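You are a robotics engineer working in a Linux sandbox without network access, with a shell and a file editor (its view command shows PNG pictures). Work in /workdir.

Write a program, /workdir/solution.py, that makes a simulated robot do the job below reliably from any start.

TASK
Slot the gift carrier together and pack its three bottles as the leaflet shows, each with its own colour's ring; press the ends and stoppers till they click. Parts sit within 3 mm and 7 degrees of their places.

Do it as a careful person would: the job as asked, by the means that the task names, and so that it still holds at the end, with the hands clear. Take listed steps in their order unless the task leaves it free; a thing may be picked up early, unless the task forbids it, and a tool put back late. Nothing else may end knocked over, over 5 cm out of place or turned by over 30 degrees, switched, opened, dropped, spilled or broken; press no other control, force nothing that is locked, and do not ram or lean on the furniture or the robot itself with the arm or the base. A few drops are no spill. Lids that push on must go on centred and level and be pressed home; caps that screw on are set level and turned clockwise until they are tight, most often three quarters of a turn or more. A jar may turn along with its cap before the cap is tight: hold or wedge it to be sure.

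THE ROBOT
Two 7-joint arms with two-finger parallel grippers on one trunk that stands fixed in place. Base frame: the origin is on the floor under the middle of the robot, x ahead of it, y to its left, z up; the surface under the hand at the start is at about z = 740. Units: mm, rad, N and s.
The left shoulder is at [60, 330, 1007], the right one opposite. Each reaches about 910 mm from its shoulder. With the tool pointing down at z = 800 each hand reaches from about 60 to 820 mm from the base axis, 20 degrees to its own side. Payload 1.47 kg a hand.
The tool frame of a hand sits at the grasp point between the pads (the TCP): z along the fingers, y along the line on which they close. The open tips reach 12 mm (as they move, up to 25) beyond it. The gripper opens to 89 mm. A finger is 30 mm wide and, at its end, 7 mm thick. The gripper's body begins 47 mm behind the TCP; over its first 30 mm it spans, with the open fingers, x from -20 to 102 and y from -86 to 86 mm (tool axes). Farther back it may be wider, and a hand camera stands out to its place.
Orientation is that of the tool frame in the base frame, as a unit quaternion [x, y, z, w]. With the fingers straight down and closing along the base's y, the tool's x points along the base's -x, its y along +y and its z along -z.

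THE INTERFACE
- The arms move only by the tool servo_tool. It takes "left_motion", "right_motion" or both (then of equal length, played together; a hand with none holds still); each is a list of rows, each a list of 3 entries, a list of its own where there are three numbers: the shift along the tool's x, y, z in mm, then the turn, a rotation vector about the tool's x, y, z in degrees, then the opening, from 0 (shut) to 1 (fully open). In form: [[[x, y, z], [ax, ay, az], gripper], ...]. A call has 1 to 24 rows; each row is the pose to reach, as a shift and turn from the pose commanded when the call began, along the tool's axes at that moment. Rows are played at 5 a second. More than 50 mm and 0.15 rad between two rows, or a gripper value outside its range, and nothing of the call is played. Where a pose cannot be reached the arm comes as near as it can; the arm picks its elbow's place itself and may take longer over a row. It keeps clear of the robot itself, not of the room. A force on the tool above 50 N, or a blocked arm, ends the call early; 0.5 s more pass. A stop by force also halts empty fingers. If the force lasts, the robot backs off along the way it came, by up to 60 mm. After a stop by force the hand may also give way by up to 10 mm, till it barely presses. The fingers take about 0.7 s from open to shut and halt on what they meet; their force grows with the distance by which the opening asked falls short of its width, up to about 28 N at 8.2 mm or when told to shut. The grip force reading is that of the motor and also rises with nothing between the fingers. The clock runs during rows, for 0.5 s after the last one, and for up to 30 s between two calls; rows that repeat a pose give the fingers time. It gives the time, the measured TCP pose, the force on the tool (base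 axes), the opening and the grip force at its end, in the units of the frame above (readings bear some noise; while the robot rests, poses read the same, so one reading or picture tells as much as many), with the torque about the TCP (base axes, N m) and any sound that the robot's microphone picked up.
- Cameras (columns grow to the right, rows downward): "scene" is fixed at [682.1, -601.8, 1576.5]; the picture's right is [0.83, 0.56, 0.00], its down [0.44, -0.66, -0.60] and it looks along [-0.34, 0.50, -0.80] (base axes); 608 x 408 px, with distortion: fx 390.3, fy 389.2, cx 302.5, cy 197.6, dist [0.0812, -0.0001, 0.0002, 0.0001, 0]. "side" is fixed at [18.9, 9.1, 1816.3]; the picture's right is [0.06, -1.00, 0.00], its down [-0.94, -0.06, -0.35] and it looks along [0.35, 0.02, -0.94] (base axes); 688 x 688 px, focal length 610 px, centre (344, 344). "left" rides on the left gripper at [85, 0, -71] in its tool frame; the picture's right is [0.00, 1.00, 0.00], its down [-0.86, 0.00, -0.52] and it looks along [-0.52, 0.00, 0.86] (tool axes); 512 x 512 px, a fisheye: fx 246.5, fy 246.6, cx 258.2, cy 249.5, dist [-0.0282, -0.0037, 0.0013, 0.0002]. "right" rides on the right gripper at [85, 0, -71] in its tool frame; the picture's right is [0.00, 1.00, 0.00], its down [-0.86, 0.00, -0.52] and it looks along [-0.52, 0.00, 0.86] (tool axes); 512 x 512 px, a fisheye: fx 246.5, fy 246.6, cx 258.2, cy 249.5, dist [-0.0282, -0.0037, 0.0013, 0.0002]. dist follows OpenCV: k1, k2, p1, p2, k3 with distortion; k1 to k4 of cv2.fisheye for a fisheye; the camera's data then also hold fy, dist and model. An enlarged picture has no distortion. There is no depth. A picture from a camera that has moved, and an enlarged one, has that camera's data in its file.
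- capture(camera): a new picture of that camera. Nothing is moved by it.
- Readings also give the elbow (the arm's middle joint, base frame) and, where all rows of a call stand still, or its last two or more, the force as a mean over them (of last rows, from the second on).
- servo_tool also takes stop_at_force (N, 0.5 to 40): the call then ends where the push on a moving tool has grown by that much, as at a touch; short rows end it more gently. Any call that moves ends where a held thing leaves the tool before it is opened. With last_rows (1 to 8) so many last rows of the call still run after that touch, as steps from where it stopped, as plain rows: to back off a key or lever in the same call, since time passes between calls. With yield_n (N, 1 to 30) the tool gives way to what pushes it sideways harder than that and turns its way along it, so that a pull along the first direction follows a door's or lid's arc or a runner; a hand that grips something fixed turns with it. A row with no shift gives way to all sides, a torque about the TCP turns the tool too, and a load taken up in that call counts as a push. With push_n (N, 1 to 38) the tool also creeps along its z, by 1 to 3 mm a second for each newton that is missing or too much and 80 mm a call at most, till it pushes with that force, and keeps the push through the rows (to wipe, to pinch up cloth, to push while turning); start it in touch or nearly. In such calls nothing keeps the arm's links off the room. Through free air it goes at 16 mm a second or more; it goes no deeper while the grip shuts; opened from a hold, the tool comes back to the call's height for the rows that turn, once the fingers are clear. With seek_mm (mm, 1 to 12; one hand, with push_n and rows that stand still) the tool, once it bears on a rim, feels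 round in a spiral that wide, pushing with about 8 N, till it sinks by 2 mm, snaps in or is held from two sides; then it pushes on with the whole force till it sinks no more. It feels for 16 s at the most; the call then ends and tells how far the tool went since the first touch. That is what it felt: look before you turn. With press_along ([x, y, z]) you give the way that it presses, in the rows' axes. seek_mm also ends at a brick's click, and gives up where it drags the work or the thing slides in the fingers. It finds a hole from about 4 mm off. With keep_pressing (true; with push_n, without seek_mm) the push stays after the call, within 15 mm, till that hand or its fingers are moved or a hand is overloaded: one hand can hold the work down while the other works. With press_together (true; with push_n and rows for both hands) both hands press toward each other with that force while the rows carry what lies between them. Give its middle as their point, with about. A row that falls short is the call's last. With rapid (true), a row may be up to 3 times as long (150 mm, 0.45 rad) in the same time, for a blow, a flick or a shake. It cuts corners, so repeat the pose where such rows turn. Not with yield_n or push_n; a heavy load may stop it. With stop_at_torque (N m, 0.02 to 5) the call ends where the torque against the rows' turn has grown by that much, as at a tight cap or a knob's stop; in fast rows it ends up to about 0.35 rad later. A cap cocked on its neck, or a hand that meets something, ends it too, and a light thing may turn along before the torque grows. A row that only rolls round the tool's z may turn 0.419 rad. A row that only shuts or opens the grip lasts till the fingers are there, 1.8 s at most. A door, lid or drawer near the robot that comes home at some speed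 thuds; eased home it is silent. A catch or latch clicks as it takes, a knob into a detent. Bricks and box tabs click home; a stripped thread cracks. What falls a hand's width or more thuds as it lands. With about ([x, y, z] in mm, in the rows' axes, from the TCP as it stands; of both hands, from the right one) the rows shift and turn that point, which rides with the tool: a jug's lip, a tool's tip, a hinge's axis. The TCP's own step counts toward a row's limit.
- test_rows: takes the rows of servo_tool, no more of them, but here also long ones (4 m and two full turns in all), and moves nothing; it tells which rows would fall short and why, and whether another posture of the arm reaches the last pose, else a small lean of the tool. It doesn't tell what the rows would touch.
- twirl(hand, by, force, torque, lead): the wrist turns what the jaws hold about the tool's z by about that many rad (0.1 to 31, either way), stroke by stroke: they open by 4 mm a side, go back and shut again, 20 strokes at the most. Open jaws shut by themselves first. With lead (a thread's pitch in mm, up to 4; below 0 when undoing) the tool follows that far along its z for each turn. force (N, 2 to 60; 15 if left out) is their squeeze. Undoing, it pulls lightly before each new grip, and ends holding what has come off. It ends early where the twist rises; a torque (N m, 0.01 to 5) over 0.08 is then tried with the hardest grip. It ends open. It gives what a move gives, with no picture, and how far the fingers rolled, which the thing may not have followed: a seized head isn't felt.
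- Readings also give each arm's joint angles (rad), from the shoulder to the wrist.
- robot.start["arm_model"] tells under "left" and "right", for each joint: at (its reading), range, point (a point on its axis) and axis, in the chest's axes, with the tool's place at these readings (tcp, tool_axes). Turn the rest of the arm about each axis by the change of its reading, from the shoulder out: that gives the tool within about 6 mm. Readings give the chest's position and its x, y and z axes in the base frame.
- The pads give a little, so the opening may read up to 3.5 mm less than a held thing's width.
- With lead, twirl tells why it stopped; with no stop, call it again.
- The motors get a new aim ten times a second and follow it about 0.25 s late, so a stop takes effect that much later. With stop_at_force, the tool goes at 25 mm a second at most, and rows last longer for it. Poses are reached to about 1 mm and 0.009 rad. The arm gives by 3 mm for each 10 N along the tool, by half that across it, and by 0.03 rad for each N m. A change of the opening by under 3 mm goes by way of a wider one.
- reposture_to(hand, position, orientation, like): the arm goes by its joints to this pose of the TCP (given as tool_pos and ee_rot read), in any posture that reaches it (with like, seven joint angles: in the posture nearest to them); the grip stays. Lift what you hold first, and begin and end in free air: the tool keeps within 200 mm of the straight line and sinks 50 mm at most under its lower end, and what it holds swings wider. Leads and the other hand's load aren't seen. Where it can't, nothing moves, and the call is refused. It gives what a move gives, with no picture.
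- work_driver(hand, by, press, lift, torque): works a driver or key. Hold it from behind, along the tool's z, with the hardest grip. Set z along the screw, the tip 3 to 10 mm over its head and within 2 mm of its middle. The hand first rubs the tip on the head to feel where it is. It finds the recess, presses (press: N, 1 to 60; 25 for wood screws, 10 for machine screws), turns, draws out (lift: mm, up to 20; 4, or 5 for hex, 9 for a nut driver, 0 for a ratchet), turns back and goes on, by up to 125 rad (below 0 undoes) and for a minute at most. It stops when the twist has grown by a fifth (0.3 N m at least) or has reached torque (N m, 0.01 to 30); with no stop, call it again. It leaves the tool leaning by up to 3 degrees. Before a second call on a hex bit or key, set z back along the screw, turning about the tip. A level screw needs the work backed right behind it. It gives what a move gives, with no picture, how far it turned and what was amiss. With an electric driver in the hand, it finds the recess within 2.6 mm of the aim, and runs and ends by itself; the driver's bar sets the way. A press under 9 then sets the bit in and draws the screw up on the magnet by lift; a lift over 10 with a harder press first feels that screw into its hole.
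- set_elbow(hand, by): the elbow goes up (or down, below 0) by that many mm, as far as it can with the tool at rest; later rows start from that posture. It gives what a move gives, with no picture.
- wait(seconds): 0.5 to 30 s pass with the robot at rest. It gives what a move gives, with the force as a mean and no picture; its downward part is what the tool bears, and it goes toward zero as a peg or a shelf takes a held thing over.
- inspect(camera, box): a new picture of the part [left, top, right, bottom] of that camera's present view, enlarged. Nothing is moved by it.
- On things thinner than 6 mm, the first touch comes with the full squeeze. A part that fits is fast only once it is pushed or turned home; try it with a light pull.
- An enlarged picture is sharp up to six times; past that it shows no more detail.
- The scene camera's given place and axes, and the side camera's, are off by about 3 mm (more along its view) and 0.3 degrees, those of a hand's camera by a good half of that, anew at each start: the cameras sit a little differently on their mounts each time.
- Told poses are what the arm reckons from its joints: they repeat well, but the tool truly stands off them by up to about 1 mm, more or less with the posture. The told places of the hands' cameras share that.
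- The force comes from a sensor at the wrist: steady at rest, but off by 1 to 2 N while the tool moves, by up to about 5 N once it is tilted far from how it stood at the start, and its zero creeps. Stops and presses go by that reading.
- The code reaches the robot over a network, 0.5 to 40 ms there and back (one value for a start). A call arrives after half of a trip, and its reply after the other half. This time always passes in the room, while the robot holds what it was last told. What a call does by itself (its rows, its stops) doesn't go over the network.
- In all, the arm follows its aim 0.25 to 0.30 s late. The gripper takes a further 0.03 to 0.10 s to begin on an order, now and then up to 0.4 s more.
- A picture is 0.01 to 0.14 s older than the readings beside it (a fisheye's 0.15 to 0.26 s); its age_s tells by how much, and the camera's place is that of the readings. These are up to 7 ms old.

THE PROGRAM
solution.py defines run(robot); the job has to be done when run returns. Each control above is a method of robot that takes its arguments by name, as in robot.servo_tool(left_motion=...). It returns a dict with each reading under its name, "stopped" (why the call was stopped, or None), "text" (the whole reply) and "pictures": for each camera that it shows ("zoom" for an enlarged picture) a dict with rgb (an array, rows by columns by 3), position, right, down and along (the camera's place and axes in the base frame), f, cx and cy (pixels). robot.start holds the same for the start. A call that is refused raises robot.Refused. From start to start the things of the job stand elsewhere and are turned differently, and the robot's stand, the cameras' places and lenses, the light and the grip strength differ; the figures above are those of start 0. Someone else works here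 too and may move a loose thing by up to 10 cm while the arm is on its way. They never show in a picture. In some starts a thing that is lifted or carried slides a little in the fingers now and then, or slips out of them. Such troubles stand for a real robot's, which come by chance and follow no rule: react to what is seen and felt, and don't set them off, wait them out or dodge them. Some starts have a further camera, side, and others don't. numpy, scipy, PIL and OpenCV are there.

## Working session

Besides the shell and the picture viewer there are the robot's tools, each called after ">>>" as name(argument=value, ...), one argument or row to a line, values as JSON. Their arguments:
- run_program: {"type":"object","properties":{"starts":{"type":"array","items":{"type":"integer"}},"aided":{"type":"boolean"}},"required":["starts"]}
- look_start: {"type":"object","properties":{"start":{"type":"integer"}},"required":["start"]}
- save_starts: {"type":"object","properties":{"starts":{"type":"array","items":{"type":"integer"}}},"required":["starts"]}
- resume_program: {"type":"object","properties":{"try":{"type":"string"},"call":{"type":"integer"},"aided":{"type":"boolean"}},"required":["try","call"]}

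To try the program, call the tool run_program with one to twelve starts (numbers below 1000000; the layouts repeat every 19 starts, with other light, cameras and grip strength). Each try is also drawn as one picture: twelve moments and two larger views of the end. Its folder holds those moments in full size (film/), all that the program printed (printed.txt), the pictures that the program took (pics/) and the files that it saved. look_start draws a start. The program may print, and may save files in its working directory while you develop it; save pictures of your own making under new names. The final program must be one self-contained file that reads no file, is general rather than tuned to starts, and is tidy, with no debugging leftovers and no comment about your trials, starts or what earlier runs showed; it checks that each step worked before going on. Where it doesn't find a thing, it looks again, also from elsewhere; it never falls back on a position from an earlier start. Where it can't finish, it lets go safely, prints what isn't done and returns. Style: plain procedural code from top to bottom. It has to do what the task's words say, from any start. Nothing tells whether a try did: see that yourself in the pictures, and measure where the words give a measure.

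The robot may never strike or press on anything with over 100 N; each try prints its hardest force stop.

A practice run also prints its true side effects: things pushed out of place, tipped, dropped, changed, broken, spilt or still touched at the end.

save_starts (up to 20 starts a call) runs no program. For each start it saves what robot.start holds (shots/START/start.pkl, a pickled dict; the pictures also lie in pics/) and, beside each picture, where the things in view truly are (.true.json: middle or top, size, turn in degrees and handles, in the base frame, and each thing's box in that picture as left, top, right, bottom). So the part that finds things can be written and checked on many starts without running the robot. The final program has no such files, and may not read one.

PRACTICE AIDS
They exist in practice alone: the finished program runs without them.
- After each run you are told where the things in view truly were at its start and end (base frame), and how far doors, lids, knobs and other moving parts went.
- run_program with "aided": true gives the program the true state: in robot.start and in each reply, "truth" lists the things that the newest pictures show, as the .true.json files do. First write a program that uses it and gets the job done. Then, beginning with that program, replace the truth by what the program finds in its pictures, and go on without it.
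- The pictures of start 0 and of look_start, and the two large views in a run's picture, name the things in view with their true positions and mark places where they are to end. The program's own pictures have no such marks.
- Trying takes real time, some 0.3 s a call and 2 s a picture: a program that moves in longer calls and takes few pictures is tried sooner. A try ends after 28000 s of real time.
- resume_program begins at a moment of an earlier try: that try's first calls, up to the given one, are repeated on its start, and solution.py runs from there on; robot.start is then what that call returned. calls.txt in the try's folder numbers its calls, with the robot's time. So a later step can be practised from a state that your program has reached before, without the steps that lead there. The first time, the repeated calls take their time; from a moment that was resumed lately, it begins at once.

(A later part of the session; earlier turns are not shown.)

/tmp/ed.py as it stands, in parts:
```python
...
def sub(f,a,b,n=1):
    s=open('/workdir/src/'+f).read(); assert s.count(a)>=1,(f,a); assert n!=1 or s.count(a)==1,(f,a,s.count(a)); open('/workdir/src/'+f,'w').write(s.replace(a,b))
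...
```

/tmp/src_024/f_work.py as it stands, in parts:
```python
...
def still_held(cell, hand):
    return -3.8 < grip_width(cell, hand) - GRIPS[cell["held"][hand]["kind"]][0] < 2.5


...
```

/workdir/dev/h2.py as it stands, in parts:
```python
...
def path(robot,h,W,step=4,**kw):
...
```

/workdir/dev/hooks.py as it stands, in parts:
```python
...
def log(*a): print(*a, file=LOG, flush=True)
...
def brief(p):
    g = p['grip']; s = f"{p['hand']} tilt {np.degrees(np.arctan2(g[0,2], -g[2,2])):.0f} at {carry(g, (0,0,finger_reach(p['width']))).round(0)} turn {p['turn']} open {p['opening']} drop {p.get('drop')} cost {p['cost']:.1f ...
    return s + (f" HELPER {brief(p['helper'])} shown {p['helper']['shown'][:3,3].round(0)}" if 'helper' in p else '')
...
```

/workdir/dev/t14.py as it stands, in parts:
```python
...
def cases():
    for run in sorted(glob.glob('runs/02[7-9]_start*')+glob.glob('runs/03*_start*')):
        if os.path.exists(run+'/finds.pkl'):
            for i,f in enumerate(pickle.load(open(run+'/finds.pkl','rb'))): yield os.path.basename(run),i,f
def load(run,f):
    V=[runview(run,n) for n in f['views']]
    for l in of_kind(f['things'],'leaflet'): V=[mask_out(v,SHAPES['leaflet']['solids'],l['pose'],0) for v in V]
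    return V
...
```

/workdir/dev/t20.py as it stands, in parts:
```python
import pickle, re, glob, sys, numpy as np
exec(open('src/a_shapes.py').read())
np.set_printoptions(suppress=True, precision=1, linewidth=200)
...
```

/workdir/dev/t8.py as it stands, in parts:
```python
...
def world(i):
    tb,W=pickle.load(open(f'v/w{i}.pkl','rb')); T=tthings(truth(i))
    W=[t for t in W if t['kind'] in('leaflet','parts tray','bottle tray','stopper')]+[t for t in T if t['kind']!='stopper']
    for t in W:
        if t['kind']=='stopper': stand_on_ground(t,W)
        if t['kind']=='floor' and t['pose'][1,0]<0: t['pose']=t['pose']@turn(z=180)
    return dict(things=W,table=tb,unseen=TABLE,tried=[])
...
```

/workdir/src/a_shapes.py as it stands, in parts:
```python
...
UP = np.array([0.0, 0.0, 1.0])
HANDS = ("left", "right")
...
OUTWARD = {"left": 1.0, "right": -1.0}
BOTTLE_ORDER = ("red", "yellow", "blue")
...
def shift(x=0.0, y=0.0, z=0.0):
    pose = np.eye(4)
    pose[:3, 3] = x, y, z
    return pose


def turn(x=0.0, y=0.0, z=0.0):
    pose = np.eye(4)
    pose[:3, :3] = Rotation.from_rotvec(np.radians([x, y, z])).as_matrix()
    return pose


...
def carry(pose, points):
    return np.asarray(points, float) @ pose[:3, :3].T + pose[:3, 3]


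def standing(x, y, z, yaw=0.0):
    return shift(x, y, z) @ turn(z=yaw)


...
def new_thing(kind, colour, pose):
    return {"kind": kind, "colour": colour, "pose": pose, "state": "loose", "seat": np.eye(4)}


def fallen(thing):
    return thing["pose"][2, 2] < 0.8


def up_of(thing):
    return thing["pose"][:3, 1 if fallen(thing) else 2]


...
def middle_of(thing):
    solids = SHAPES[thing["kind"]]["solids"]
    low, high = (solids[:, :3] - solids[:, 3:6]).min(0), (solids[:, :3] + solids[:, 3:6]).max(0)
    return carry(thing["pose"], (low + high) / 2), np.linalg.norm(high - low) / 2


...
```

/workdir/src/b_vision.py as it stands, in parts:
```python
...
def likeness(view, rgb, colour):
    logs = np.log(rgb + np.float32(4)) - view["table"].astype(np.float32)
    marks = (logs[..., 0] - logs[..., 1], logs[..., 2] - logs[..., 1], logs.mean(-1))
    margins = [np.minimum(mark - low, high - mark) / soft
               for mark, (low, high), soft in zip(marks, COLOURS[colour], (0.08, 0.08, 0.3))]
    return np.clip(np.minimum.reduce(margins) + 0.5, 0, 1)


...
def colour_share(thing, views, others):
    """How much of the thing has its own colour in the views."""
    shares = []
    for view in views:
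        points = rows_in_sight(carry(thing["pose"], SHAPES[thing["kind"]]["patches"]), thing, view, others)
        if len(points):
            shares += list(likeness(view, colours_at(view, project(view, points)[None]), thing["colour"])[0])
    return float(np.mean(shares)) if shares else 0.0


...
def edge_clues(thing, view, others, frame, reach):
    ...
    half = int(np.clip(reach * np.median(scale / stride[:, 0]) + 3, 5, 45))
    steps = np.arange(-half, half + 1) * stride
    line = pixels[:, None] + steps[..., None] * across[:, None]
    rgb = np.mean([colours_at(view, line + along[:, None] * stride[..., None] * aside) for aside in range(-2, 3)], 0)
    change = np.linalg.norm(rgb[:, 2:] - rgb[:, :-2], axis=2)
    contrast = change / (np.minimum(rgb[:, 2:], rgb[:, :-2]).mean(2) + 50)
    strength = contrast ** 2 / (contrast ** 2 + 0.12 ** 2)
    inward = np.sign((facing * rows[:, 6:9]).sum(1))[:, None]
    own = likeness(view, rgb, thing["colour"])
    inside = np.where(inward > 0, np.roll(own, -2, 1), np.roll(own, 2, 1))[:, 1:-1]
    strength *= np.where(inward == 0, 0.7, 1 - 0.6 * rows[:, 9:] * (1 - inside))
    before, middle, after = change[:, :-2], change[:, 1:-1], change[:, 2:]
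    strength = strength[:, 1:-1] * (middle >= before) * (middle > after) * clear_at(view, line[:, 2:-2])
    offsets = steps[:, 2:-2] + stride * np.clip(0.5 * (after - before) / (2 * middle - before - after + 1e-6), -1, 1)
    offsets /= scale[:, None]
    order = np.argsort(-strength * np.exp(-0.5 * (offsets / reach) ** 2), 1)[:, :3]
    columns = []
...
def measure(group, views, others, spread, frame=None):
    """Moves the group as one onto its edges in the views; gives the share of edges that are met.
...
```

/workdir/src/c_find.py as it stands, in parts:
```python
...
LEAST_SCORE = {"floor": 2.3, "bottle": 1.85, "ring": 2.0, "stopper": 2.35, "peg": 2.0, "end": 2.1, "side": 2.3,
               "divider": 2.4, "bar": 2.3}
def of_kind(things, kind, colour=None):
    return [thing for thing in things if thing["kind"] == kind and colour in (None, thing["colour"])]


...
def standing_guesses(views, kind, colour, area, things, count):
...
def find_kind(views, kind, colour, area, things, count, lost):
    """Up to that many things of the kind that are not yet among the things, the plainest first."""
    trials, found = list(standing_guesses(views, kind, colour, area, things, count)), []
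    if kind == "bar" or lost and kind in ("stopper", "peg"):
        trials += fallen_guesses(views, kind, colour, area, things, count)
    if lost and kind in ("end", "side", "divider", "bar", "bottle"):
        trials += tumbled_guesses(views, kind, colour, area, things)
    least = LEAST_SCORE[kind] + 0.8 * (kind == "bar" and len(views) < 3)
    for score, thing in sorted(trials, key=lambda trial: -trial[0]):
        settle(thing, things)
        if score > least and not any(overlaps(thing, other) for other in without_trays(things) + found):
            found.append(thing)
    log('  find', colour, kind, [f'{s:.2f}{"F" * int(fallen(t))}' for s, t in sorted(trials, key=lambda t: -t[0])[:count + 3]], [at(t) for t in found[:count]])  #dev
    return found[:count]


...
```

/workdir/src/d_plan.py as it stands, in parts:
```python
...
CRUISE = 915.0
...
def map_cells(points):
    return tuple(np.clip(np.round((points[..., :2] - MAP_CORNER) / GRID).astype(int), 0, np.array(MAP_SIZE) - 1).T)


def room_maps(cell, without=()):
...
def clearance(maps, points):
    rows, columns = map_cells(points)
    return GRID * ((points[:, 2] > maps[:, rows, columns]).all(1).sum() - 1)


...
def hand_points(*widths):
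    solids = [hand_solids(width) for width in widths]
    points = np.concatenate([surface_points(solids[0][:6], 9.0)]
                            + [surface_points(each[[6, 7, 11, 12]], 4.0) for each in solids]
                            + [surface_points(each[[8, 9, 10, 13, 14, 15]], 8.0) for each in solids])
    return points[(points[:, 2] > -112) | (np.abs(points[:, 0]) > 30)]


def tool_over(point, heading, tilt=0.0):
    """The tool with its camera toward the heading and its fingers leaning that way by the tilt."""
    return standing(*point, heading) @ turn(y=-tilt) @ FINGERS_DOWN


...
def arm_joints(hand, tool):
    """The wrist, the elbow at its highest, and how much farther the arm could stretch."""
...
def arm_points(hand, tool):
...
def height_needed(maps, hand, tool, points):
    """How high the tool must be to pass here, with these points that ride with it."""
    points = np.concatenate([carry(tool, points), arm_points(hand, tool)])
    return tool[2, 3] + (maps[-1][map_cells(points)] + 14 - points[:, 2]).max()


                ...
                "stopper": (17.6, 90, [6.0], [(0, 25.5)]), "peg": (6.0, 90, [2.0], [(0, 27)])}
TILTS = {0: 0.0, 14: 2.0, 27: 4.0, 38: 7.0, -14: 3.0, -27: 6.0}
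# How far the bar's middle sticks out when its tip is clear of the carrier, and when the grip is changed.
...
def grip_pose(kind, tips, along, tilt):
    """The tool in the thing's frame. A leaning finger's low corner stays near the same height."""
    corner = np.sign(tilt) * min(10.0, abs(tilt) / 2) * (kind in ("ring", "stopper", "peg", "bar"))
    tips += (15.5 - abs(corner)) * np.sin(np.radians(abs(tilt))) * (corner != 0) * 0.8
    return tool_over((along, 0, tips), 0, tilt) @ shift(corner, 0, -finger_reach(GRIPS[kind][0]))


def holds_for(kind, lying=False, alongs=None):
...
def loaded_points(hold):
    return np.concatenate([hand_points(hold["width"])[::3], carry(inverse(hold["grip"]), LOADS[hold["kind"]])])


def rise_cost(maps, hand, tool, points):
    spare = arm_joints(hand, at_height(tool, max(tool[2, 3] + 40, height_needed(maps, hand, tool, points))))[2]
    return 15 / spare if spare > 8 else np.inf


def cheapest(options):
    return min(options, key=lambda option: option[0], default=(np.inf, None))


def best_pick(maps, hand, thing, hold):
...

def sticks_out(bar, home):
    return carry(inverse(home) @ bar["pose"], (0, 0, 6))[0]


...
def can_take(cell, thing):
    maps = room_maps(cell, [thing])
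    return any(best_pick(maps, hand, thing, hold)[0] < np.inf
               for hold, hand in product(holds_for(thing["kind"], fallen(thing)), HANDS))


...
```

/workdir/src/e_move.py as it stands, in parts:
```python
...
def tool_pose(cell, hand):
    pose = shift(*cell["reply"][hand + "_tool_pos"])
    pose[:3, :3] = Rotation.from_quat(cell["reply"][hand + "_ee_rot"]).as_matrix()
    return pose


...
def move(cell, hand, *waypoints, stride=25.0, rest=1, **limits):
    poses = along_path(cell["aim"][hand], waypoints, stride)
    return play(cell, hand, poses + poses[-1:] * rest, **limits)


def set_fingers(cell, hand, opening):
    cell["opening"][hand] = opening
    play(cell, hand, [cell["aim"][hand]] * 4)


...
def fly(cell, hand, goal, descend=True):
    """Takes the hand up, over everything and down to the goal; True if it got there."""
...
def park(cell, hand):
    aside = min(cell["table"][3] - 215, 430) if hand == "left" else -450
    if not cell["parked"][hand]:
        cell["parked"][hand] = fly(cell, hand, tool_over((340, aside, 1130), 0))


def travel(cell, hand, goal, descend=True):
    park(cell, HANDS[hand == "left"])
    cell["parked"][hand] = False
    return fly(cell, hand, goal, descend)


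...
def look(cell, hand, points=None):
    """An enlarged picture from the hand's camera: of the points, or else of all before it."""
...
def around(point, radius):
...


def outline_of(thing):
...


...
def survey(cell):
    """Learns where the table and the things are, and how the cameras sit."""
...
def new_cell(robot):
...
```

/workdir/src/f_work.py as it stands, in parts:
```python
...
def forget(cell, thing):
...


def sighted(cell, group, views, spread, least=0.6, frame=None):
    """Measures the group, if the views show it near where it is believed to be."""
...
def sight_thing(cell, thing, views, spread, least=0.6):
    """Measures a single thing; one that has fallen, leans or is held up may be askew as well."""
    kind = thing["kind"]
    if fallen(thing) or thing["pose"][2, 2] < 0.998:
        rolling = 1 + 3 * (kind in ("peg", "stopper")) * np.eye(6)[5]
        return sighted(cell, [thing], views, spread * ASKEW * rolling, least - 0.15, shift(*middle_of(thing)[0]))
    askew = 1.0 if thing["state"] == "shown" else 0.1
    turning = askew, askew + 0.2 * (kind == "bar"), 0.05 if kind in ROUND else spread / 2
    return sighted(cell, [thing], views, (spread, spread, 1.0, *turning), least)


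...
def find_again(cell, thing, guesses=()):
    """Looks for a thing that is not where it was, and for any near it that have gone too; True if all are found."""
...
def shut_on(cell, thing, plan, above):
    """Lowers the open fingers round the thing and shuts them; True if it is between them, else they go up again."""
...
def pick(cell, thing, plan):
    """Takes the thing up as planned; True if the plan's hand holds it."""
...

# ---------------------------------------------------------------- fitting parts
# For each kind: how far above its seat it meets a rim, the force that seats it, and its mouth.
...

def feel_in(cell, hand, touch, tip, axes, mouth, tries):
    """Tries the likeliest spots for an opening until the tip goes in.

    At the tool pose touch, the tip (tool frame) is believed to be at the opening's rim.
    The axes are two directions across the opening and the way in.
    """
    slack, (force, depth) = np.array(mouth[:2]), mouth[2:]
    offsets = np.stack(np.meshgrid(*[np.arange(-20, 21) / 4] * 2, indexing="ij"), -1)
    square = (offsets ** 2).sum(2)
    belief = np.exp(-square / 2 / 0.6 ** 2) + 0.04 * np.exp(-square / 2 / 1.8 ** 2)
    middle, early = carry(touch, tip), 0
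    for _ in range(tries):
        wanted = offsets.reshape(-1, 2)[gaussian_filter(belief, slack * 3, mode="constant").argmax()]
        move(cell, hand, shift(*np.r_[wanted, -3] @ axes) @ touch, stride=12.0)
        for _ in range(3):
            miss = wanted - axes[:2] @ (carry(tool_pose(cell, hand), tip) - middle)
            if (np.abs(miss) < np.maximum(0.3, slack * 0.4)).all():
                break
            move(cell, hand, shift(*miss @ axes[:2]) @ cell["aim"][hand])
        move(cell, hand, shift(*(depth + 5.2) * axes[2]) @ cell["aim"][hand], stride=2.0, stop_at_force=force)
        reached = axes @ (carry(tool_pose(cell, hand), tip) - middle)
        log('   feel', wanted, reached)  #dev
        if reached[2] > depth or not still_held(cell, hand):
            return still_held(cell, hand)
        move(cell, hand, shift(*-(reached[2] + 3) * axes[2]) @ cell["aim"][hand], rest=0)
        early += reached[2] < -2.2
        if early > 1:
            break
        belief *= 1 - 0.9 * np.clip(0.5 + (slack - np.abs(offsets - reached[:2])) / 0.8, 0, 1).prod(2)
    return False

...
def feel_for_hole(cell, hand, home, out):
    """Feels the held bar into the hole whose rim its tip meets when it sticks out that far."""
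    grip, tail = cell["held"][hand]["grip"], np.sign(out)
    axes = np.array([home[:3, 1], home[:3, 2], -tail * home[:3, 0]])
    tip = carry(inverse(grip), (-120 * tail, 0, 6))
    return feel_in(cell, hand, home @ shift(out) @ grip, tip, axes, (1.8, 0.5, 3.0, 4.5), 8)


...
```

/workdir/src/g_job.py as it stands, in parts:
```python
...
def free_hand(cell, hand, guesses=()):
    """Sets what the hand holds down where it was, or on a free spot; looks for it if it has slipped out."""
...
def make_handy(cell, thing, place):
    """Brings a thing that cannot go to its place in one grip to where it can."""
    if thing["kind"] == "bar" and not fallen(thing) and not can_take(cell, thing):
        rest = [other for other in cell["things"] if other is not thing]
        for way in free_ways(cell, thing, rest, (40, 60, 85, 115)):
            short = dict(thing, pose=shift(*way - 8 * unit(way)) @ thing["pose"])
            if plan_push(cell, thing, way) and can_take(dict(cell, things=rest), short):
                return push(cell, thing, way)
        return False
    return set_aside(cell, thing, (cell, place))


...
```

View /workdir/v/a.png

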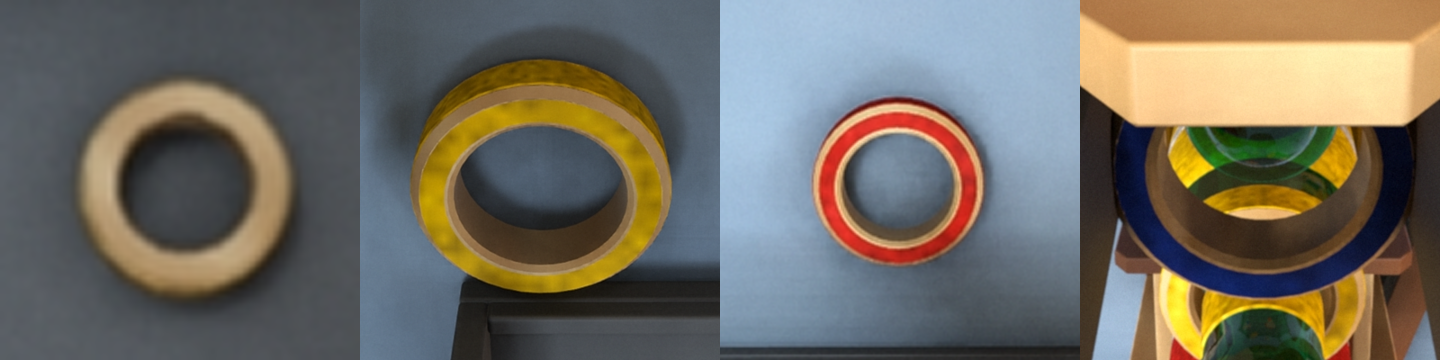

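```bash
cd /workdir && cat dev/t14.py | head -20; grep -n "def world" -A14 dev/t8.py; cat > /tmp/a.py <<'E'
import sys; sys.path.insert(0,'/workdir/dev')
from t14 import *
def at(t): return f"{middle_of(t)[0].round()} lean {np.degrees(np.arccos(t['pose'][2,2])):.0f}"
C=[(r,i,f) for r,i,f in cases() if f['kind']=='ring']
for r,i,f in C:
    if '121' in r and i not in(0,3): continue
    V=load(r,f); out=[]
    for col in (f['colour'],'light'):
        T=sorted(standing_guesses(V,'ring',col,f['area'],f['things'],1),key=lambda t:-t[0])
        out.append(f"{col} "+'; '.join(f"{s:.2f} {at(t)[:17]} met {measure([t],V,f['things'],[.3]*6):.2f}" for s,t in T[:2]))
    print(r,i,len(V),*out,sep=' | ')
E
python3 /tmp/a.py; cat dev/x2.py
```

```text
import sys; sys.path.insert(0,'/workdir/dev')
from dv import *
import dv
def cases():
    for run in sorted(glob.glob('runs/02[7-9]_start*')+glob.glob('runs/03*_start*')):
        if os.path.exists(run+'/finds.pkl'):
            for i,f in enumerate(pickle.load(open(run+'/finds.pkl','rb'))): yield os.path.basename(run),i,f
def load(run,f):
    V=[runview(run,n) for n in f['views']]
    for l in of_kind(f['things'],'leaflet'): V=[mask_out(v,SHAPES['leaflet']['solids'],l['pose'],0) for v in V]
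    return V
if __name__=='__main__':
    for run,i,f in cases(): print(run,i,f['kind'],f['count'],f['views'],[(np.round(u['centre']).tolist(),u['yaw'],u['tilt']) for u in f['truth']])
3:def world(i):
4-    tb,W=pickle.load(open(f'v/w{i}.pkl','rb')); T=tthings(truth(i))
5-    W=[t for t in W if t['kind'] in('leaflet','parts tray','bottle tray','stopper')]+[t for t in T if t['kind']!='stopper']
6-    for t in W:
7-        if t['kind']=='stopper': stand_on_ground(t,W)
8-        if t['kind']=='floor' and t['pose'][1,0]<0: t['pose']=t['pose']@turn(z=180)
9-    return dict(things=W,table=tb,unseen=TABLE,tried=[])
10-if __name__=='__main__':
11- for i in map(int,sys.argv[1:]):
12-    c=world(i); W=c['things']; o=[]; t0=time.time(); F=of_kind(W,'floor')[0]
13-    bar=of_kind(W,'bar')[0]
14-    if i in(0,1,3,7,18,8): bar['state']='held'
15-    for k,col,seat in carrier_steps():
16-        pl=place_on_carrier(W,k,seat); C=[t for t in of_kind(W,k,col) if t['state']=='loose']
17-        if not C: bar['pose']=pl['pose']; bar['state']='set'; m=room_maps(c,[bar]); b=min((best_place(m,h,k,grip_pose(k,a,t),pl)[0]+TILTS[t],h[0],t) for h in HANDS for a in(-117,117) for t in TILTS); o.append(f'(bar {b[0]:.0f}{b[1]}{b[2]})'); continue
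028_start2 | 0 | 2 | yellow 3.22 [ 645. -374.  752 met 0.46; 0.61 [ 613. -464.  746 met 0.14 | light 1.76 [ 644. -374.  752 met 0.46; 0.60 [ 619. -199.  752 met 0.00
028_start45 | 2 | 2 | red 3.77 [ 614. -282.  751 met 0.70; 1.76 [ 453. -106.  745 met 0.68 | light 2.27 [ 614. -282.  751 met 0.69; 2.14 [ 727. -445.  747 met 0.00
028_start45 | 3 | 2 | blue 3.40 [ 453. -106.  746 met 0.59; 0.80 [ 666. -173.  751 met 0.24 | light 2.34 [570. 203. 752.]  met 0.00; 1.67 [ 453. -106.  746 met 0.59
028_start45 | 4 | 2 | blue 3.40 [ 454. -106.  746 met 0.61; 0.72 [ 667. -173.  750 met 0.20 | light 1.75 [ 454. -106.  746 met 0.61; 0.72 [ 671. -176.  752 met 0.18
028_start45 | 5 | 2 | blue 3.33 [ 454. -106.  747 met 0.57; 0.79 [ 666. -172.  751 met 0.23 | light 1.65 [ 454. -106.  747 met 0.57; 0.82 [ 666. -172.  751 met 0.23
028_start45 | 6 | 2 | blue 3.32 [ 454. -106.  745 met 0.61; 0.78 [ 667. -173.  751 met 0.22 | light 1.69 [ 454. -106.  745 met 0.62; 0.80 [ 666. -174.  751 met 0.23
028_start48 | 0 | 2 | red 3.38 [485. -76. 747.]  met 0.59; 2.20 [360. -51. 745.]  met 0.00 | light 2.68 [360. -50. 746.]  met 0.00; 1.88 [484. -76. 747.]  met 0.60
030_start45 | 0 | 2 | red 3.50 [ 614. -345.  753 met 0.67; 1.48 [ 727. -443.  745 met 0.48 | light 2.20 [ 614. -345.  753 met 0.67; 1.91 [ 467. -106.  747 met 0.44
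030_start53 | 0 | 2 | blue 3.26 [ 580. -349.  745 met 0.59; 0.56 [ 653. -174.  746 met 0.12 | light 1.59 [ 580. -349.  745 met 0.59; 0.56 [ 653. -174.  746 met 0.12
030_start53 | 1 | 2 | blue 2.89 [ 524. -223.  754 met 0.49; 0.54 [ 639. -165.  746 met 0.10 | light 1.66 [ 526. -221.  754 met 0.52; 0.54 [ 639. -165.  746 met 0.10
033_start116 | 0 | 2 | red 3.67 [ 559. -366.  751 met 0.69; 2.01 [ 621. -200.  750 met 0.68 | light 2.19 [ 559. -366.  751 met 0.70; 1.88 [ 620. -200.  752 met 0.00
033_start121 | 0 | 2 | yellow 1.50 [ 679. -318.  748 met 0.50; 1.31 [ 466. -107.  745 met 0.40 | light 3.14 [ 679. -318.  748 met 0.50; 1.35 [ 470. -110.  747 met 0.47
033_start121 | 3 | 16 | yellow 1.59 [ 467. -109.  745 met 0.00; 1.51 [ 679. -317.  750 met 0.47 | light 3.25 [ 679. -317.  750 met 0.47; 1.68 [ 467. -109.  745 met 0.00
033_start127 | 0 | 2 | yellow 3.04 [572.  45. 747.]  met 0.42; 0.55 [ 688. -234.  746 met 0.11 | light 2.18 [572.  45. 747.]  met 0.43; 0.48 [ 687. -232.  746 met 0.09
033_start132 | 0 | 2 | red 3.25 [ 895. -182.  746 met 0.56; 1.34 [646. -26. 745.]  met 0.36 | light 1.91 [ 895. -183.  743 met 0.53; 1.45 [648. -29. 747.]  met 0.44
# drop test
def devdrop(cell, hand, goal, part):
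    maps = room_maps(cell); roll = OUTWARD[hand] * np.degrees(cell["reply"][hand + "_joint angles"][6])
    poses = route(maps, hand, cell["aim"][hand], goal, riding_points(cell, hand), roll)
    if poses:
        P = along_path(cell["aim"][hand], poses[:1], 35.0) + along_path(poses[0], poses[1:], 40.0)
        P = P[:max(2, int(part * len(P)))]
        play(cell, hand, P[:-1]); cell["opening"][hand] = cell["held"][hand]["width"] + 12; play(cell, hand, P[-1:] * 3)
    else: set_fingers(cell, hand, 60)
    set_fingers(cell, hand, 0.0)
    log('DROPPED', cell["held"][hand]["kind"], tool_pose(cell, hand)[:3, 3].round(0))
def run(robot):
    cell = new_cell(robot); survey(cell)
    rng = np.random.default_rng(int(abs(robot.start['left_tool_pos'][0]) * 10))
    floor = of_kind(cell["things"], "floor")[0]; floor["pose"] = floor["pose"] @ turn(z=180 * (floor["pose"][1, 0] < 0))
    for step in KINDS:
        kind, colour, seat = carrier_steps()[step]
        try:
            plan, thing = plan_step(cell, kind, colour, seat)
            log('TEST', kind, plan and brief(plan), round(time.time() - T0))
            if not plan or not pick(cell, thing, plan):
                for h in HANDS:
                    if cell['held'][h]: free_hand(cell, h)
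                continue
            old = [t for t in cell['things']]
            devdrop(cell, plan['hand'], plan['gate'] @ plan['grip'], rng.uniform(0.15, 0.8))
            cell['held'][plan['hand']] = None; x, y, _ = middle_of(thing)[0]
            keep = list(WANTED); ok = find_again(cell, thing, [thing['rested']])
            if not ok:
                WANTED[:] = [(k, c, min(n, len(of_kind(cell['things'], k, c)))) for k, c, n in WANTED]; log('LOST'); continue
            new = [t for t in of_kind(cell['things'], kind, colour) if not any(t is o for o in old)]
            if not new or not fallen(new[0]): log('UPRIGHT'); continue
            thing = new[0]; place = place_on_carrier(cell['things'], kind, seat); t0 = time.time()
            plan = plan_move(cell, thing, place); log('PLAN', plan and brief(plan), round(time.time() - t0))
            if not plan:
                log('RELAY', make_handy(cell, thing, place), round(time.time() - t0))
                if any(thing is t for t in cell['things']) and not any(cell['held'].values()): plan = plan_move(cell, thing, place); log('PLAN', plan and brief(plan))
            if plan and pick(cell, thing, plan):
                h = plan['hand']; log('HANDED', kind); sight_held(cell, h, look(cell, h, outline_of(thing)))
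            else: log('NOT HANDED', kind)
            for h in HANDS:
                if cell['held'][h]: free_hand(cell, h)
            if any(cell['held'].values()): log('STUCK'); break
        except Exception as e:
            import traceback; log('EXC', traceback.format_exc()); break
    for hand in HANDS: park(cell, hand)
    log('END', time.time() - T0)
KINDS = [4, 2, 0, 16, 12, 6]
```

```bash
cd /workdir && python3 - <<'E'
import sys; sys.path.insert(0,'dev')
from ed import *
sub('a_shapes.py','''def up_of(thing):''','''def top_colour(thing):
    """A ring that lies face down shows bare wood."""
    return "light" if thing.get("face down") else thing["colour"]


def up_of(thing):''')
sub('b_vision.py','''[None]), thing["colour"])[0])''','''[None]), top_colour(thing))[0])''')
sub('b_vision.py','''own = likeness(view, rgb, thing["colour"])''','''own = likeness(view, rgb, top_colour(thing))''')
sub('c_find.py','''    least = LEAST_SCORE[kind]''','''    if lost and kind == "ring":
        trials += [(score - 0.7, {**ring, "colour": colour, "face down": True})
                   for score, ring in standing_guesses(views, kind, "light", area, things, count)]
    least = LEAST_SCORE[kind]''')
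sub('d_plan.py','''38: 7.0, -14''','''38: 7.0, 50: 11.0, -14''')
sub('d_plan.py','''def sticks_out(bar, home):''','''def plan_turning(cell, ring):
    """The best upright hold on a ring, with each hand's swing from fingers down to facing the other; or None."""
    maps, options, swings = room_maps(cell, [ring]), [], {}
    for hand, hold in product(HANDS, holds_for("ring")):
        cost, take = best_pick(maps, hand, ring, hold)
        if cost < np.inf and hold["grip"][2, 2] < -0.999:
            options.append((hold["cost"] + cost, dict(hold, **take, hand=hand)))
    plan = cheapest(options)[1]
    if not plan:
        return None
    for hand, outward in OUTWARD.items():
        down = tool_over((0, 0, 0), -90 * outward * (hand == plan["hand"]))
        swings[hand] = [shift(430, (250 - 170 * part) * outward) @ turn(x=-90 * outward * part) @ down
                        for part in np.linspace(0, 1, 7)]
    height = max(height_needed(maps, hand, pose, hand_points(62.0)) for hand in HANDS for pose in swings[hand])
    lift = shift(z=max(CRUISE + 30, height + 10))
    return dict(plan, swings={hand: [lift @ pose for pose in swings[hand]] for hand in HANDS})


def sticks_out(bar, home):''')
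sub('f_work.py','''        move(cell, hand, shift(*(depth + 5.2) * axes[2]) @ cell["aim"][hand], stride=2.0, stop_at_force=force)
        reached = axes @ (carry(tool_pose(cell, hand), tip) - middle)
        log('   feel', wanted, reached)  #dev
''','''        reached = np.r_[wanted, -3]
        for _ in range(pushes):
            way = shift(*(depth + 2.2 - reached[2]) * axes[2])
            move(cell, hand, way @ cell["aim"][hand], stride=2.0, stop_at_force=force)
            reached = axes @ (carry(tool_pose(cell, hand), tip) - middle)
            log('   feel', wanted, reached)  #dev
            if not 1.5 < reached[2] < depth:
                break
''')
sub('f_work.py','''def feel_in(cell, hand, touch, tip, axes, mouth, tries):''','''def feel_in(cell, hand, touch, tip, axes, mouth, tries, pushes=1):''')
sub('f_work.py','''    The axes are two directions across the opening and the way in.
''','''    The axes are two directions across the opening and the way in. A tip that is partly in may get further pushes.
''')
sub('f_work.py','''(1.8, 0.5, 3.0, 4.5), 8)''','''(1.8, 0.5, 3.0, 4.5), 8, 4)''')
sub('f_work.py','''# ---------------------------------------------------------------- fitting parts''','''def turn_over(cell, ring):
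    """One hand holds out a ring that lay face down, and the other takes it from the front."""
    plan = plan_turning(cell, ring)
    giver, taker = plan["hand"], HANDS[plan["hand"] == "left"]
    swings, grip = plan["swings"], grip_pose("ring", 2.0, 0, 0)
    if not (pick(cell, ring, plan) and fly(cell, giver, swings[giver][0])):
        return
    out = swings[giver][-1] @ shift(z=60)
    if move(cell, giver, *swings[giver], out, rest=3) and still_held(cell, giver):
        cell["parked"][giver], cell["opening"][taker] = True, 64.0
        if travel(cell, taker, swings[taker][0]):
            ring["pose"] = shift(*carry(ring["pose"], 12 * UP)) @ at_origin(swings[taker][-1]) @ inverse(at_origin(grip))
            ring["face down"] = False
            if move(cell, taker, *swings[taker], rest=3):
                view = look(cell, taker, around(middle_of(ring)[0], 60))
E
git -C /workdir status >/dev/null 2>&1; tail -5 src/f_work.py | head -2; grep -n "turn_over" src/*.py
```

```text
    if cell["held"][hand]:
        advance_bar(cell, hand, floor["pose"] @ seat)  File "<stdin>", line 53
    sub('f_work.py','''# ---------------------------------------------------------------- fitting parts''','''def turn_over(cell, ring):
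                                                                                                           ^
SyntaxError: unterminated triple-quoted string literal (detected at line 67)
```

```bash
cd /workdir && cat > /tmp/e.py <<'E'
import sys; sys.path.insert(0,'dev')
from ed import *
sub('a_shapes.py','''def up_of(thing):''','''def face_down(thing):
    return thing.get("face down", False)


def top_colour(thing):
    return "light" if face_down(thing) else thing["colour"]


def up_of(thing):''')
sub('b_vision.py','''[None]), thing["colour"])[0])''','''[None]), top_colour(thing))[0])''')
sub('b_vision.py','''own = likeness(view, rgb, thing["colour"])''','''own = likeness(view, rgb, top_colour(thing))''')
sub('c_find.py','''    least = LEAST_SCORE[kind]''','''    if lost and kind == "ring":
        trials += [(score - 0.7, {**ring, "colour": colour, "face down": True})
                   for score, ring in standing_guesses(views, kind, "light", area, things, count)]
    least = LEAST_SCORE[kind]''')
sub('d_plan.py','''38: 7.0, -14''','''38: 7.0, 50: 11.0, -14''')
sub('d_plan.py','''def sticks_out(bar, home):''','''def plan_turning(cell, ring):
    """The best upright hold on a ring, with each hand's swing from fingers down to facing the other; or None."""
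    maps, options, swings = room_maps(cell, [ring]), [], {}
    for hand, hold in product(HANDS, holds_for("ring")):
        if hold["grip"][2, 2] < -0.999:
            cost, take = best_pick(maps, hand, ring, hold)
            options += [(hold["cost"] + cost, dict(hold, **take, hand=hand))] if take else []
    plan = cheapest(options)[1]
    if not plan:
        return None
    for hand, outward in OUTWARD.items():
        down = tool_over((0, 0, 0), -90 * outward * (hand == plan["hand"]))
        swings[hand] = [shift(430, (250 - 160 * part) * outward) @ turn(x=-90 * outward * part) @ down
                        for part in np.linspace(0, 1, 7)]
    height = max(height_needed(maps, hand, pose, hand_points(64.0)) for hand in HANDS for pose in swings[hand])
    lift = shift(z=max(CRUISE + 30, height + 10))
    return dict(plan, swings={hand: [lift @ pose for pose in swings[hand]] for hand in HANDS})


def sticks_out(bar, home):''')
sub('f_work.py','''        move(cell, hand, shift(*(depth + 5.2) * axes[2]) @ cell["aim"][hand], stride=2.0, stop_at_force=force)
        reached = axes @ (carry(tool_pose(cell, hand), tip) - middle)
        log('   feel', wanted, reached)  #dev
''','''        reached = np.r_[wanted, -3]
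        for _ in range(pushes):
            way = shift(*(depth + 2.2 - reached[2]) * axes[2])
            move(cell, hand, way @ cell["aim"][hand], stride=2.0, stop_at_force=force)
            reached = axes @ (carry(tool_pose(cell, hand), tip) - middle)
            log('   feel', wanted, reached)  #dev
            if not 1.5 < reached[2] < depth:
                break
''')
sub('f_work.py','''def feel_in(cell, hand, touch, tip, axes, mouth, tries):''','''def feel_in(cell, hand, touch, tip, axes, mouth, tries, pushes=1):''')
sub('f_work.py','''    The axes are two directions across the opening and the way in.
''','''    The axes are two directions across the opening and the way in. A tip that is partly in may get further pushes.
''')
sub('f_work.py','''(1.8, 0.5, 3.0, 4.5), 8)''','''(1.8, 0.5, 3.0, 4.5), 8, 4)''')
sub('f_work.py','''(spread, spread, 1.0, *turning), least)''','''(spread, spread, 1.0, *turning), least - 0.2 * face_down(thing))''')
sub('f_work.py','''# ---------------------------------------------------------------- fitting parts''','''def take_from_front(cell, hand, ring):
    """Takes a ring that the other hand holds out toward this one; True if the fingers have it."""
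    plan = dict(holds_for("ring")[0], hand=hand, turn=0, opening=cell["opening"][hand])
    pose = cell["aim"][hand] @ inverse(plan["grip"])
    pose[:3, 3] = carry(ring["pose"], 12 * UP)
    upright = new_thing("ring", ring["colour"], pose)
    view = look(cell, hand, outline_of(upright))
    if not (sighted(cell, [upright], [view], (2.5, 2.5, 1.5, 0.4, 0.4, 0.05), 0.45)
            and shut_on(cell, upright, plan, shift(*25 * pose[:3, 2]))):
        return False
    forget(cell, ring)
    cell["things"].append(upright)
    upright["rested"] = ring["rested"]
    return True


def turn_over(cell, ring, plan):
    """Passes a ring that lies face down from one hand to the other, front to front, so that its colour is on top."""
    giver, taker = plan["hand"], HANDS[plan["hand"] == "left"]
    giving, taking = plan["swings"][giver], plan["swings"][taker]
    if not (pick(cell, ring, plan) and fly(cell, giver, giving[0])):
        return
    cell["parked"][giver], cell["opening"][taker] = True, 64.0
    if move(cell, giver, *giving, giving[-1] @ shift(z=70)) and travel(cell, taker, taking[0]):
        if move(cell, taker, *taking, rest=3) and still_held(cell, giver) and take_from_front(cell, taker, ring):
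            cell["held"][giver] = None
            set_fingers(cell, giver, 60.0)
        move(cell, taker, *taking[::-1], stride=15.0)
    move(cell, giver, *giving[::-1], stride=15.0)
    cell["parked"][giver] = False
    park(cell, taker if cell["held"][giver] else giver)


# ---------------------------------------------------------------- fitting parts''')
sub('g_job.py','''    if not plan:
        make_handy(''','''    if not plan or face_down(thing):
        make_handy(''')
sub('g_job.py','''    if thing["kind"] == "bar" and not fallen(thing) and not can_take''','''    plan = face_down(thing) and plan_turning(cell, thing)
    if plan:
        log('TURN', at(thing), brief(plan), plan["swings"]["left"][0][2, 3])  #dev
        return turn_over(cell, thing, plan)
    if thing["kind"] == "bar" and not fallen(thing) and not can_take''')
E
python3 /tmp/e.py && cat > dev/x5.py <<'E'
# ring turning test: turn two rings face down, lose them, then find and turn them back
def run(robot):
    cell = new_cell(robot); survey(cell)
    floor = of_kind(cell["things"], "floor")[0]; floor["pose"] = floor["pose"] @ turn(z=180 * (floor["pose"][1, 0] < 0))
    for colour in BOTTLE_ORDER:
      try:
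        for k in range(2):
            ring = of_kind(cell["things"], "ring", colour)[0]
            if k == 0: ring["colour"] = colour
            plan = plan_turning(cell, ring); log('TEST', colour, k, face_down(ring), plan and brief(plan))
            if not plan: break
            if k == 0:
                keep = new_thing
                globals()['new_thing'] = lambda a, b, c: {**keep(a, b, c), "face down": a == "ring"}
            turn_over(cell, ring, plan)
            globals()['new_thing'] = keep
            for h in HANDS:
                if cell['held'][h]: free_hand(cell, h)
            find_again(cell, of_kind(cell["things"], "ring", colour)[0])
            log('NOW', [(at(t), face_down(t)) for t in of_kind(cell["things"], "ring", colour)])
      except Exception as e:
        import traceback; log('EXC', traceback.format_exc()); break
    for hand in HANDS: park(cell, hand)
    log('END', time.time() - T0)
E
./mk.sh dev/x5.py; python3 - <<'E'
import sys; sys.path.insert(0,'/workdir/dev')
from t8 import *
for i in (0,7,13,18):
    c=world(i); p=plan_turning(c,of_kind(c['things'],'ring')[0])
    if p: print(i,p['hand'],[(h,p['swings'][h][-1][:3,3].round(),p['swings'][h][-1][:3,0].round(),p['swings'][h][-1][:3,2].round(),[round(arm_joints(h,q)[2]) for q in p['swings'][h]]) for h in HANDS])
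c=world(18); r=of_kind(c['things'],'ring','red')[0]; r['pose']=standing(895,-183,740); print(can_take(c,r))
s=of_kind(c['things'],'stopper')[0]
for x in (900,915,930,945): s['pose']=standing(x,-310,740); print(x-60,can_take(c,s))
E
```

```text
2329 solution.py
0 right [('left', array([430.,  90., 982.]), array([1., 0., 0.]), array([ 0., -1., -0.]), [193, 186, 184, 184, 185, 178, 175]), ('right', array([430., -90., 982.]), array([0., 0., 1.]), array([ 0.,  1., -0.]), [193, 186, 184, 184, 185, 178, 175])]
7 right [('left', array([430.,  90., 945.]), array([1., 0., 0.]), array([ 0., -1., -0.]), [193, 186, 184, 184, 182, 175, 181]), ('right', array([430., -90., 945.]), array([0., 0., 1.]), array([ 0.,  1., -0.]), [193, 186, 184, 184, 182, 175, 181])]
13 right [('left', array([430.,  90., 945.]), array([1., 0., 0.]), array([ 0., -1., -0.]), [193, 186, 184, 184, 182, 175, 181]), ('right', array([430., -90., 945.]), array([0., 0., 1.]), array([ 0.,  1., -0.]), [193, 186, 184, 184, 182, 175, 181])]
18 right [('left', array([430.,  90., 945.]), array([1., 0., 0.]), array([ 0., -1., -0.]), [193, 186, 184, 184, 182, 175, 181]), ('right', array([430., -90., 945.]), array([0., 0., 1.]), array([ 0.,  1., -0.]), [193, 186, 184, 184, 182, 175, 181])]
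False
840 True
855 True
870 False
885 False
```

```bash
cd /workdir && cat > /tmp/a.py <<'E'
import sys; sys.path.insert(0,'/workdir/dev')
from t8 import *
c=world(18); r=of_kind(c['things'],'ring','red')[0]; r['pose']=standing(895,-183,740)
m=room_maps(c,[r]); L=of_kind(c['things'],'leaflet')[0]; print(carry(L['pose'],[(0,-210,0),(0,210,0),(297,-210,0)]).round())
for h in holds_for('ring'):
    g=h['grip']; tilt=round(np.degrees(np.arctan2(g[0,2],-g[2,2])))
    if tilt>=38:
        for a in (0,15,30):
            T=r['pose']@turn(z=a)@g; P=carry(T,hand_points(54.,46.)); 
            rows,cols=map_cells(P); low=P[np.argmin(P[:,2]-m[1][rows,cols])]
            print(tilt,a,round(h['cost']),'spare',round(arm_joints('right',T)[2]),'room',clearance(m,P),clearance(m,arm_points('right',T)),low.round(),carry(inverse(T),low).round(),rise_cost(m,'right',T,loaded_points(h)))
E
python3 /tmp/a.py
```

```text
[[ 809.  -99.  741.]
 [ 817.  321.  744.]
 [ 954. -104. 1000.]]
38 0 7 spare 11 room 4.0 -2.0 [ 891. -206.  741.] [-16.  23.  23.] 0.9354967394431537
38 15 7 spare 13 room 14.0 -2.0 [ 897. -206.  741.] [-16.  23.  23.] 0.8075047914201503
38 30 7 spare 5 room 24.0 2.0 [ 903. -205.  741.] [-15.  23.  23.] 1.5392585611304053
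50 0 11 spare 33 room 6.0 -2.0 [ 891. -206.  741.] [-16.  23.  23.] 0.31367336928309186
50 15 11 spare 34 room 18.0 0.0 [ 898. -206.  741.] [-16.  23.  23.] 0.3069101971487156
50 30 11 spare 28 room 24.0 -2.0 [ 903. -205.  741.] [-16.  23.  23.] 0.3789370206778397
38 0 24 spare 12 room 4.0 -2.0 [ 891. -206.  747.] [-16.  23.  23.] 0.9354967394431537
38 15 24 spare 13 room 14.0 -2.0 [ 897. -206.  747.] [-16.  23.  23.] 0.8075047914201503
38 30 24 spare 6 room 24.0 2.0 [ 903. -205.  747.] [-15.  23.  23.] 1.5392585611304053
50 0 28 spare 34 room 6.0 0.0 [ 891. -206.  747.] [-16.  23.  23.] 0.31367336928309186
50 15 28 spare 36 room 18.0 0.0 [ 898. -206.  747.] [-16.  23.  23.] 0.3069101971487156
50 30 28 spare 29 room 24.0 -2.0 [ 903. -205.  747.] [-16.  23.  23.] 0.3789370206778397
```

```bash
cd /workdir && sed -i "s/^m=room_maps(c,\[r\]);/c['things']=[t for t in c['things'] if t['kind']!='bottle']; print(can_take(c,r)); m=room_maps(c,[r]);/" /tmp/a.py && python3 /tmp/a.py | head -10
```

```text
True
[[ 809.  -99.  741.]
 [ 817.  321.  744.]
 [ 954. -104. 1000.]]
38 0 7 spare 11 room 4.0 24.0 [ 891. -206.  741.] [-16.  23.  23.] 0.9354967394431537
38 15 7 spare 13 room 14.0 24.0 [ 897. -206.  741.] [-16.  23.  23.] 0.8075047914201503
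38 30 7 spare 5 room 24.0 24.0 [ 903. -205.  741.] [-15.  23.  23.] 1.6195686251768386
50 0 11 spare 33 room 6.0 24.0 [ 891. -206.  741.] [-16.  23.  23.] 0.31367336928309186
50 15 11 spare 34 room 18.0 24.0 [ 898. -206.  741.] [-16.  23.  23.] 0.35035793068951987
50 30 11 spare 28 room 24.0 24.0 [ 903. -205.  741.] [-16.  23.  23.] 0.4347723498272729
```

>>> run_program(
  starts=[13,7],
)

```text
start 13: the program ran to its end; ended at 534 s after 251 calls; force stops 0; side effects: none; picture: runs/034_start13/film.png
truly, at the start (base frame, mm): carrier floor middle [384.0, 53.0, 748.0], turned 33.0 degrees; carrier side middle [327.0, 295.0, 771.0], turned -90.0 degrees; carrier divider middle [525.0, 299.0, 772.0], turned -90.0 degrees; handle peg middle [624.0, 364.0, 757.0], turned -21.0 degrees; carrier side middle [372.0, 295.0, 771.0], turned -90.0 degrees; carrier divider middle [525.0, 253.0, 772.0], turned -90.0 degrees; handle peg middle [422.0, 340.0, 763.0], turned 22.0 degrees; handle bar middle [448.0, 438.0, 746.0], turned -179.0 degrees; red gift bottle middle [435.0, -99.0, 815.0], turned -66.0 degrees; red neck ring middle [667.0, -362.0, 746.0], turned 53.0 degrees; yellow gift bottle middle [569.0, -493.0, 815.0], turned 37.0 degrees; yellow neck ring middle [572.0, -19.0, 746.0], turned 54.0 degrees; blue gift bottle middle [530.0, -205.0, 821.0], turned -90.0 degrees; blue neck ring middle [475.0, -306.0, 752.0], turned -172.0 degrees; carrier end middle [525.0, 395.0, 853.0], turned -90.0 degrees; carrier end middle [525.0, 347.0, 853.0], turned -90.0 degrees
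truly, at the end (base frame, mm): carrier floor middle [384.0, 53.0, 748.0], turned 33.0 degrees; carrier side middle [327.0, 295.0, 771.0], turned -90.0 degrees; carrier divider middle [525.0, 299.0, 772.0], turned -90.0 degrees; handle peg middle [624.0, 364.0, 757.0], turned -21.0 degrees; carrier side middle [372.0, 295.0, 771.0], turned -90.0 degrees; carrier divider middle [525.0, 253.0, 772.0], turned -90.0 degrees; handle peg middle [422.0, 340.0, 763.0], turned 22.0 degrees; handle bar middle [448.0, 438.0, 746.0], turned -179.0 degrees; red gift bottle middle [434.0, -98.0, 815.0], turned -68.0 degrees; red neck ring middle [667.0, -361.0, 746.0], turned 51.0 degrees; yellow gift bottle middle [569.0, -493.0, 815.0], turned 37.0 degrees; yellow neck ring middle [573.0, -19.0, 746.0], turned 56.0 degrees; blue gift bottle middle [530.0, -205.0, 821.0], turned -90.0 degrees; blue neck ring middle [476.0, -306.0, 752.0], turned 178.0 degrees; carrier end middle [525.0, 395.0, 853.0], turned -90.0 degrees; carrier end middle [525.0, 347.0, 853.0], turned -90.0 degrees

start 7: the program ran to its end; ended at 554 s after 257 calls; force stops 0; side effects: none; picture: runs/034_start7/film.png
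truly, at the start (base frame, mm): carrier floor middle [627.0, 15.0, 748.0], turned -90.0 degrees; carrier side middle [472.0, 317.0, 771.0], turned -97.0 degrees; carrier divider middle [669.0, 296.0, 772.0], turned -97.0 degrees; handle peg middle [601.0, -127.0, 757.0], turned -133.0 degrees; carrier side middle [517.0, 311.0, 771.0], turned -97.0 degrees; carrier divider middle [663.0, 250.0, 772.0], turned -97.0 degrees; handle peg middle [718.0, 5.0, 757.0], turned -23.0 degrees; handle bar middle [608.0, 77.0, 762.0], turned -3.0 degrees; red gift bottle middle [518.0, -14.0, 815.0], turned 116.0 degrees; red neck ring middle [566.0, -462.0, 746.0], turned -105.0 degrees; yellow gift bottle middle [680.0, -365.0, 821.0], turned -90.0 degrees; yellow neck ring middle [728.0, -444.0, 746.0], turned 179.0 degrees; blue gift bottle middle [664.0, -245.0, 821.0], turned 42.0 degrees; blue neck ring middle [467.0, -108.0, 746.0], turned 121.0 degrees; carrier end middle [681.0, 391.0, 853.0], turned -97.0 degrees; carrier end middle [675.0, 343.0, 853.0], turned -97.0 degrees
truly, at the end (base frame, mm): carrier floor middle [627.0, 15.0, 748.0], turned -90.0 degrees; carrier side middle [472.0, 317.0, 771.0], turned -97.0 degrees; carrier divider middle [669.0, 296.0, 772.0], turned -97.0 degrees; handle peg middle [601.0, -127.0, 757.0], turned -133.0 degrees; carrier side middle [517.0, 311.0, 771.0], turned -97.0 degrees; carrier divider middle [663.0, 250.0, 772.0], turned -97.0 degrees; handle peg middle [718.0, 5.0, 757.0], turned -23.0 degrees; handle bar middle [608.0, 77.0, 762.0], turned -3.0 degrees; red gift bottle middle [518.0, -14.0, 815.0], turned 116.0 degrees; red neck ring middle [567.0, -462.0, 746.0], turned -105.0 degrees; yellow gift bottle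 middle [680.0, -365.0, 821.0], turned -90.0 degrees; yellow neck ring middle [729.0, -445.0, 746.0], turned 178.0 degrees; blue gift bottle middle [664.0, -245.0, 821.0], turned 42.0 degrees; blue neck ring middle [467.0, -108.0, 746.0], turned 120.0 degrees; carrier end middle [681.0, 391.0, 853.0], turned -97.0 degrees; carrier end middle [675.0, 343.0, 853.0], turned -97.0 degrees
```

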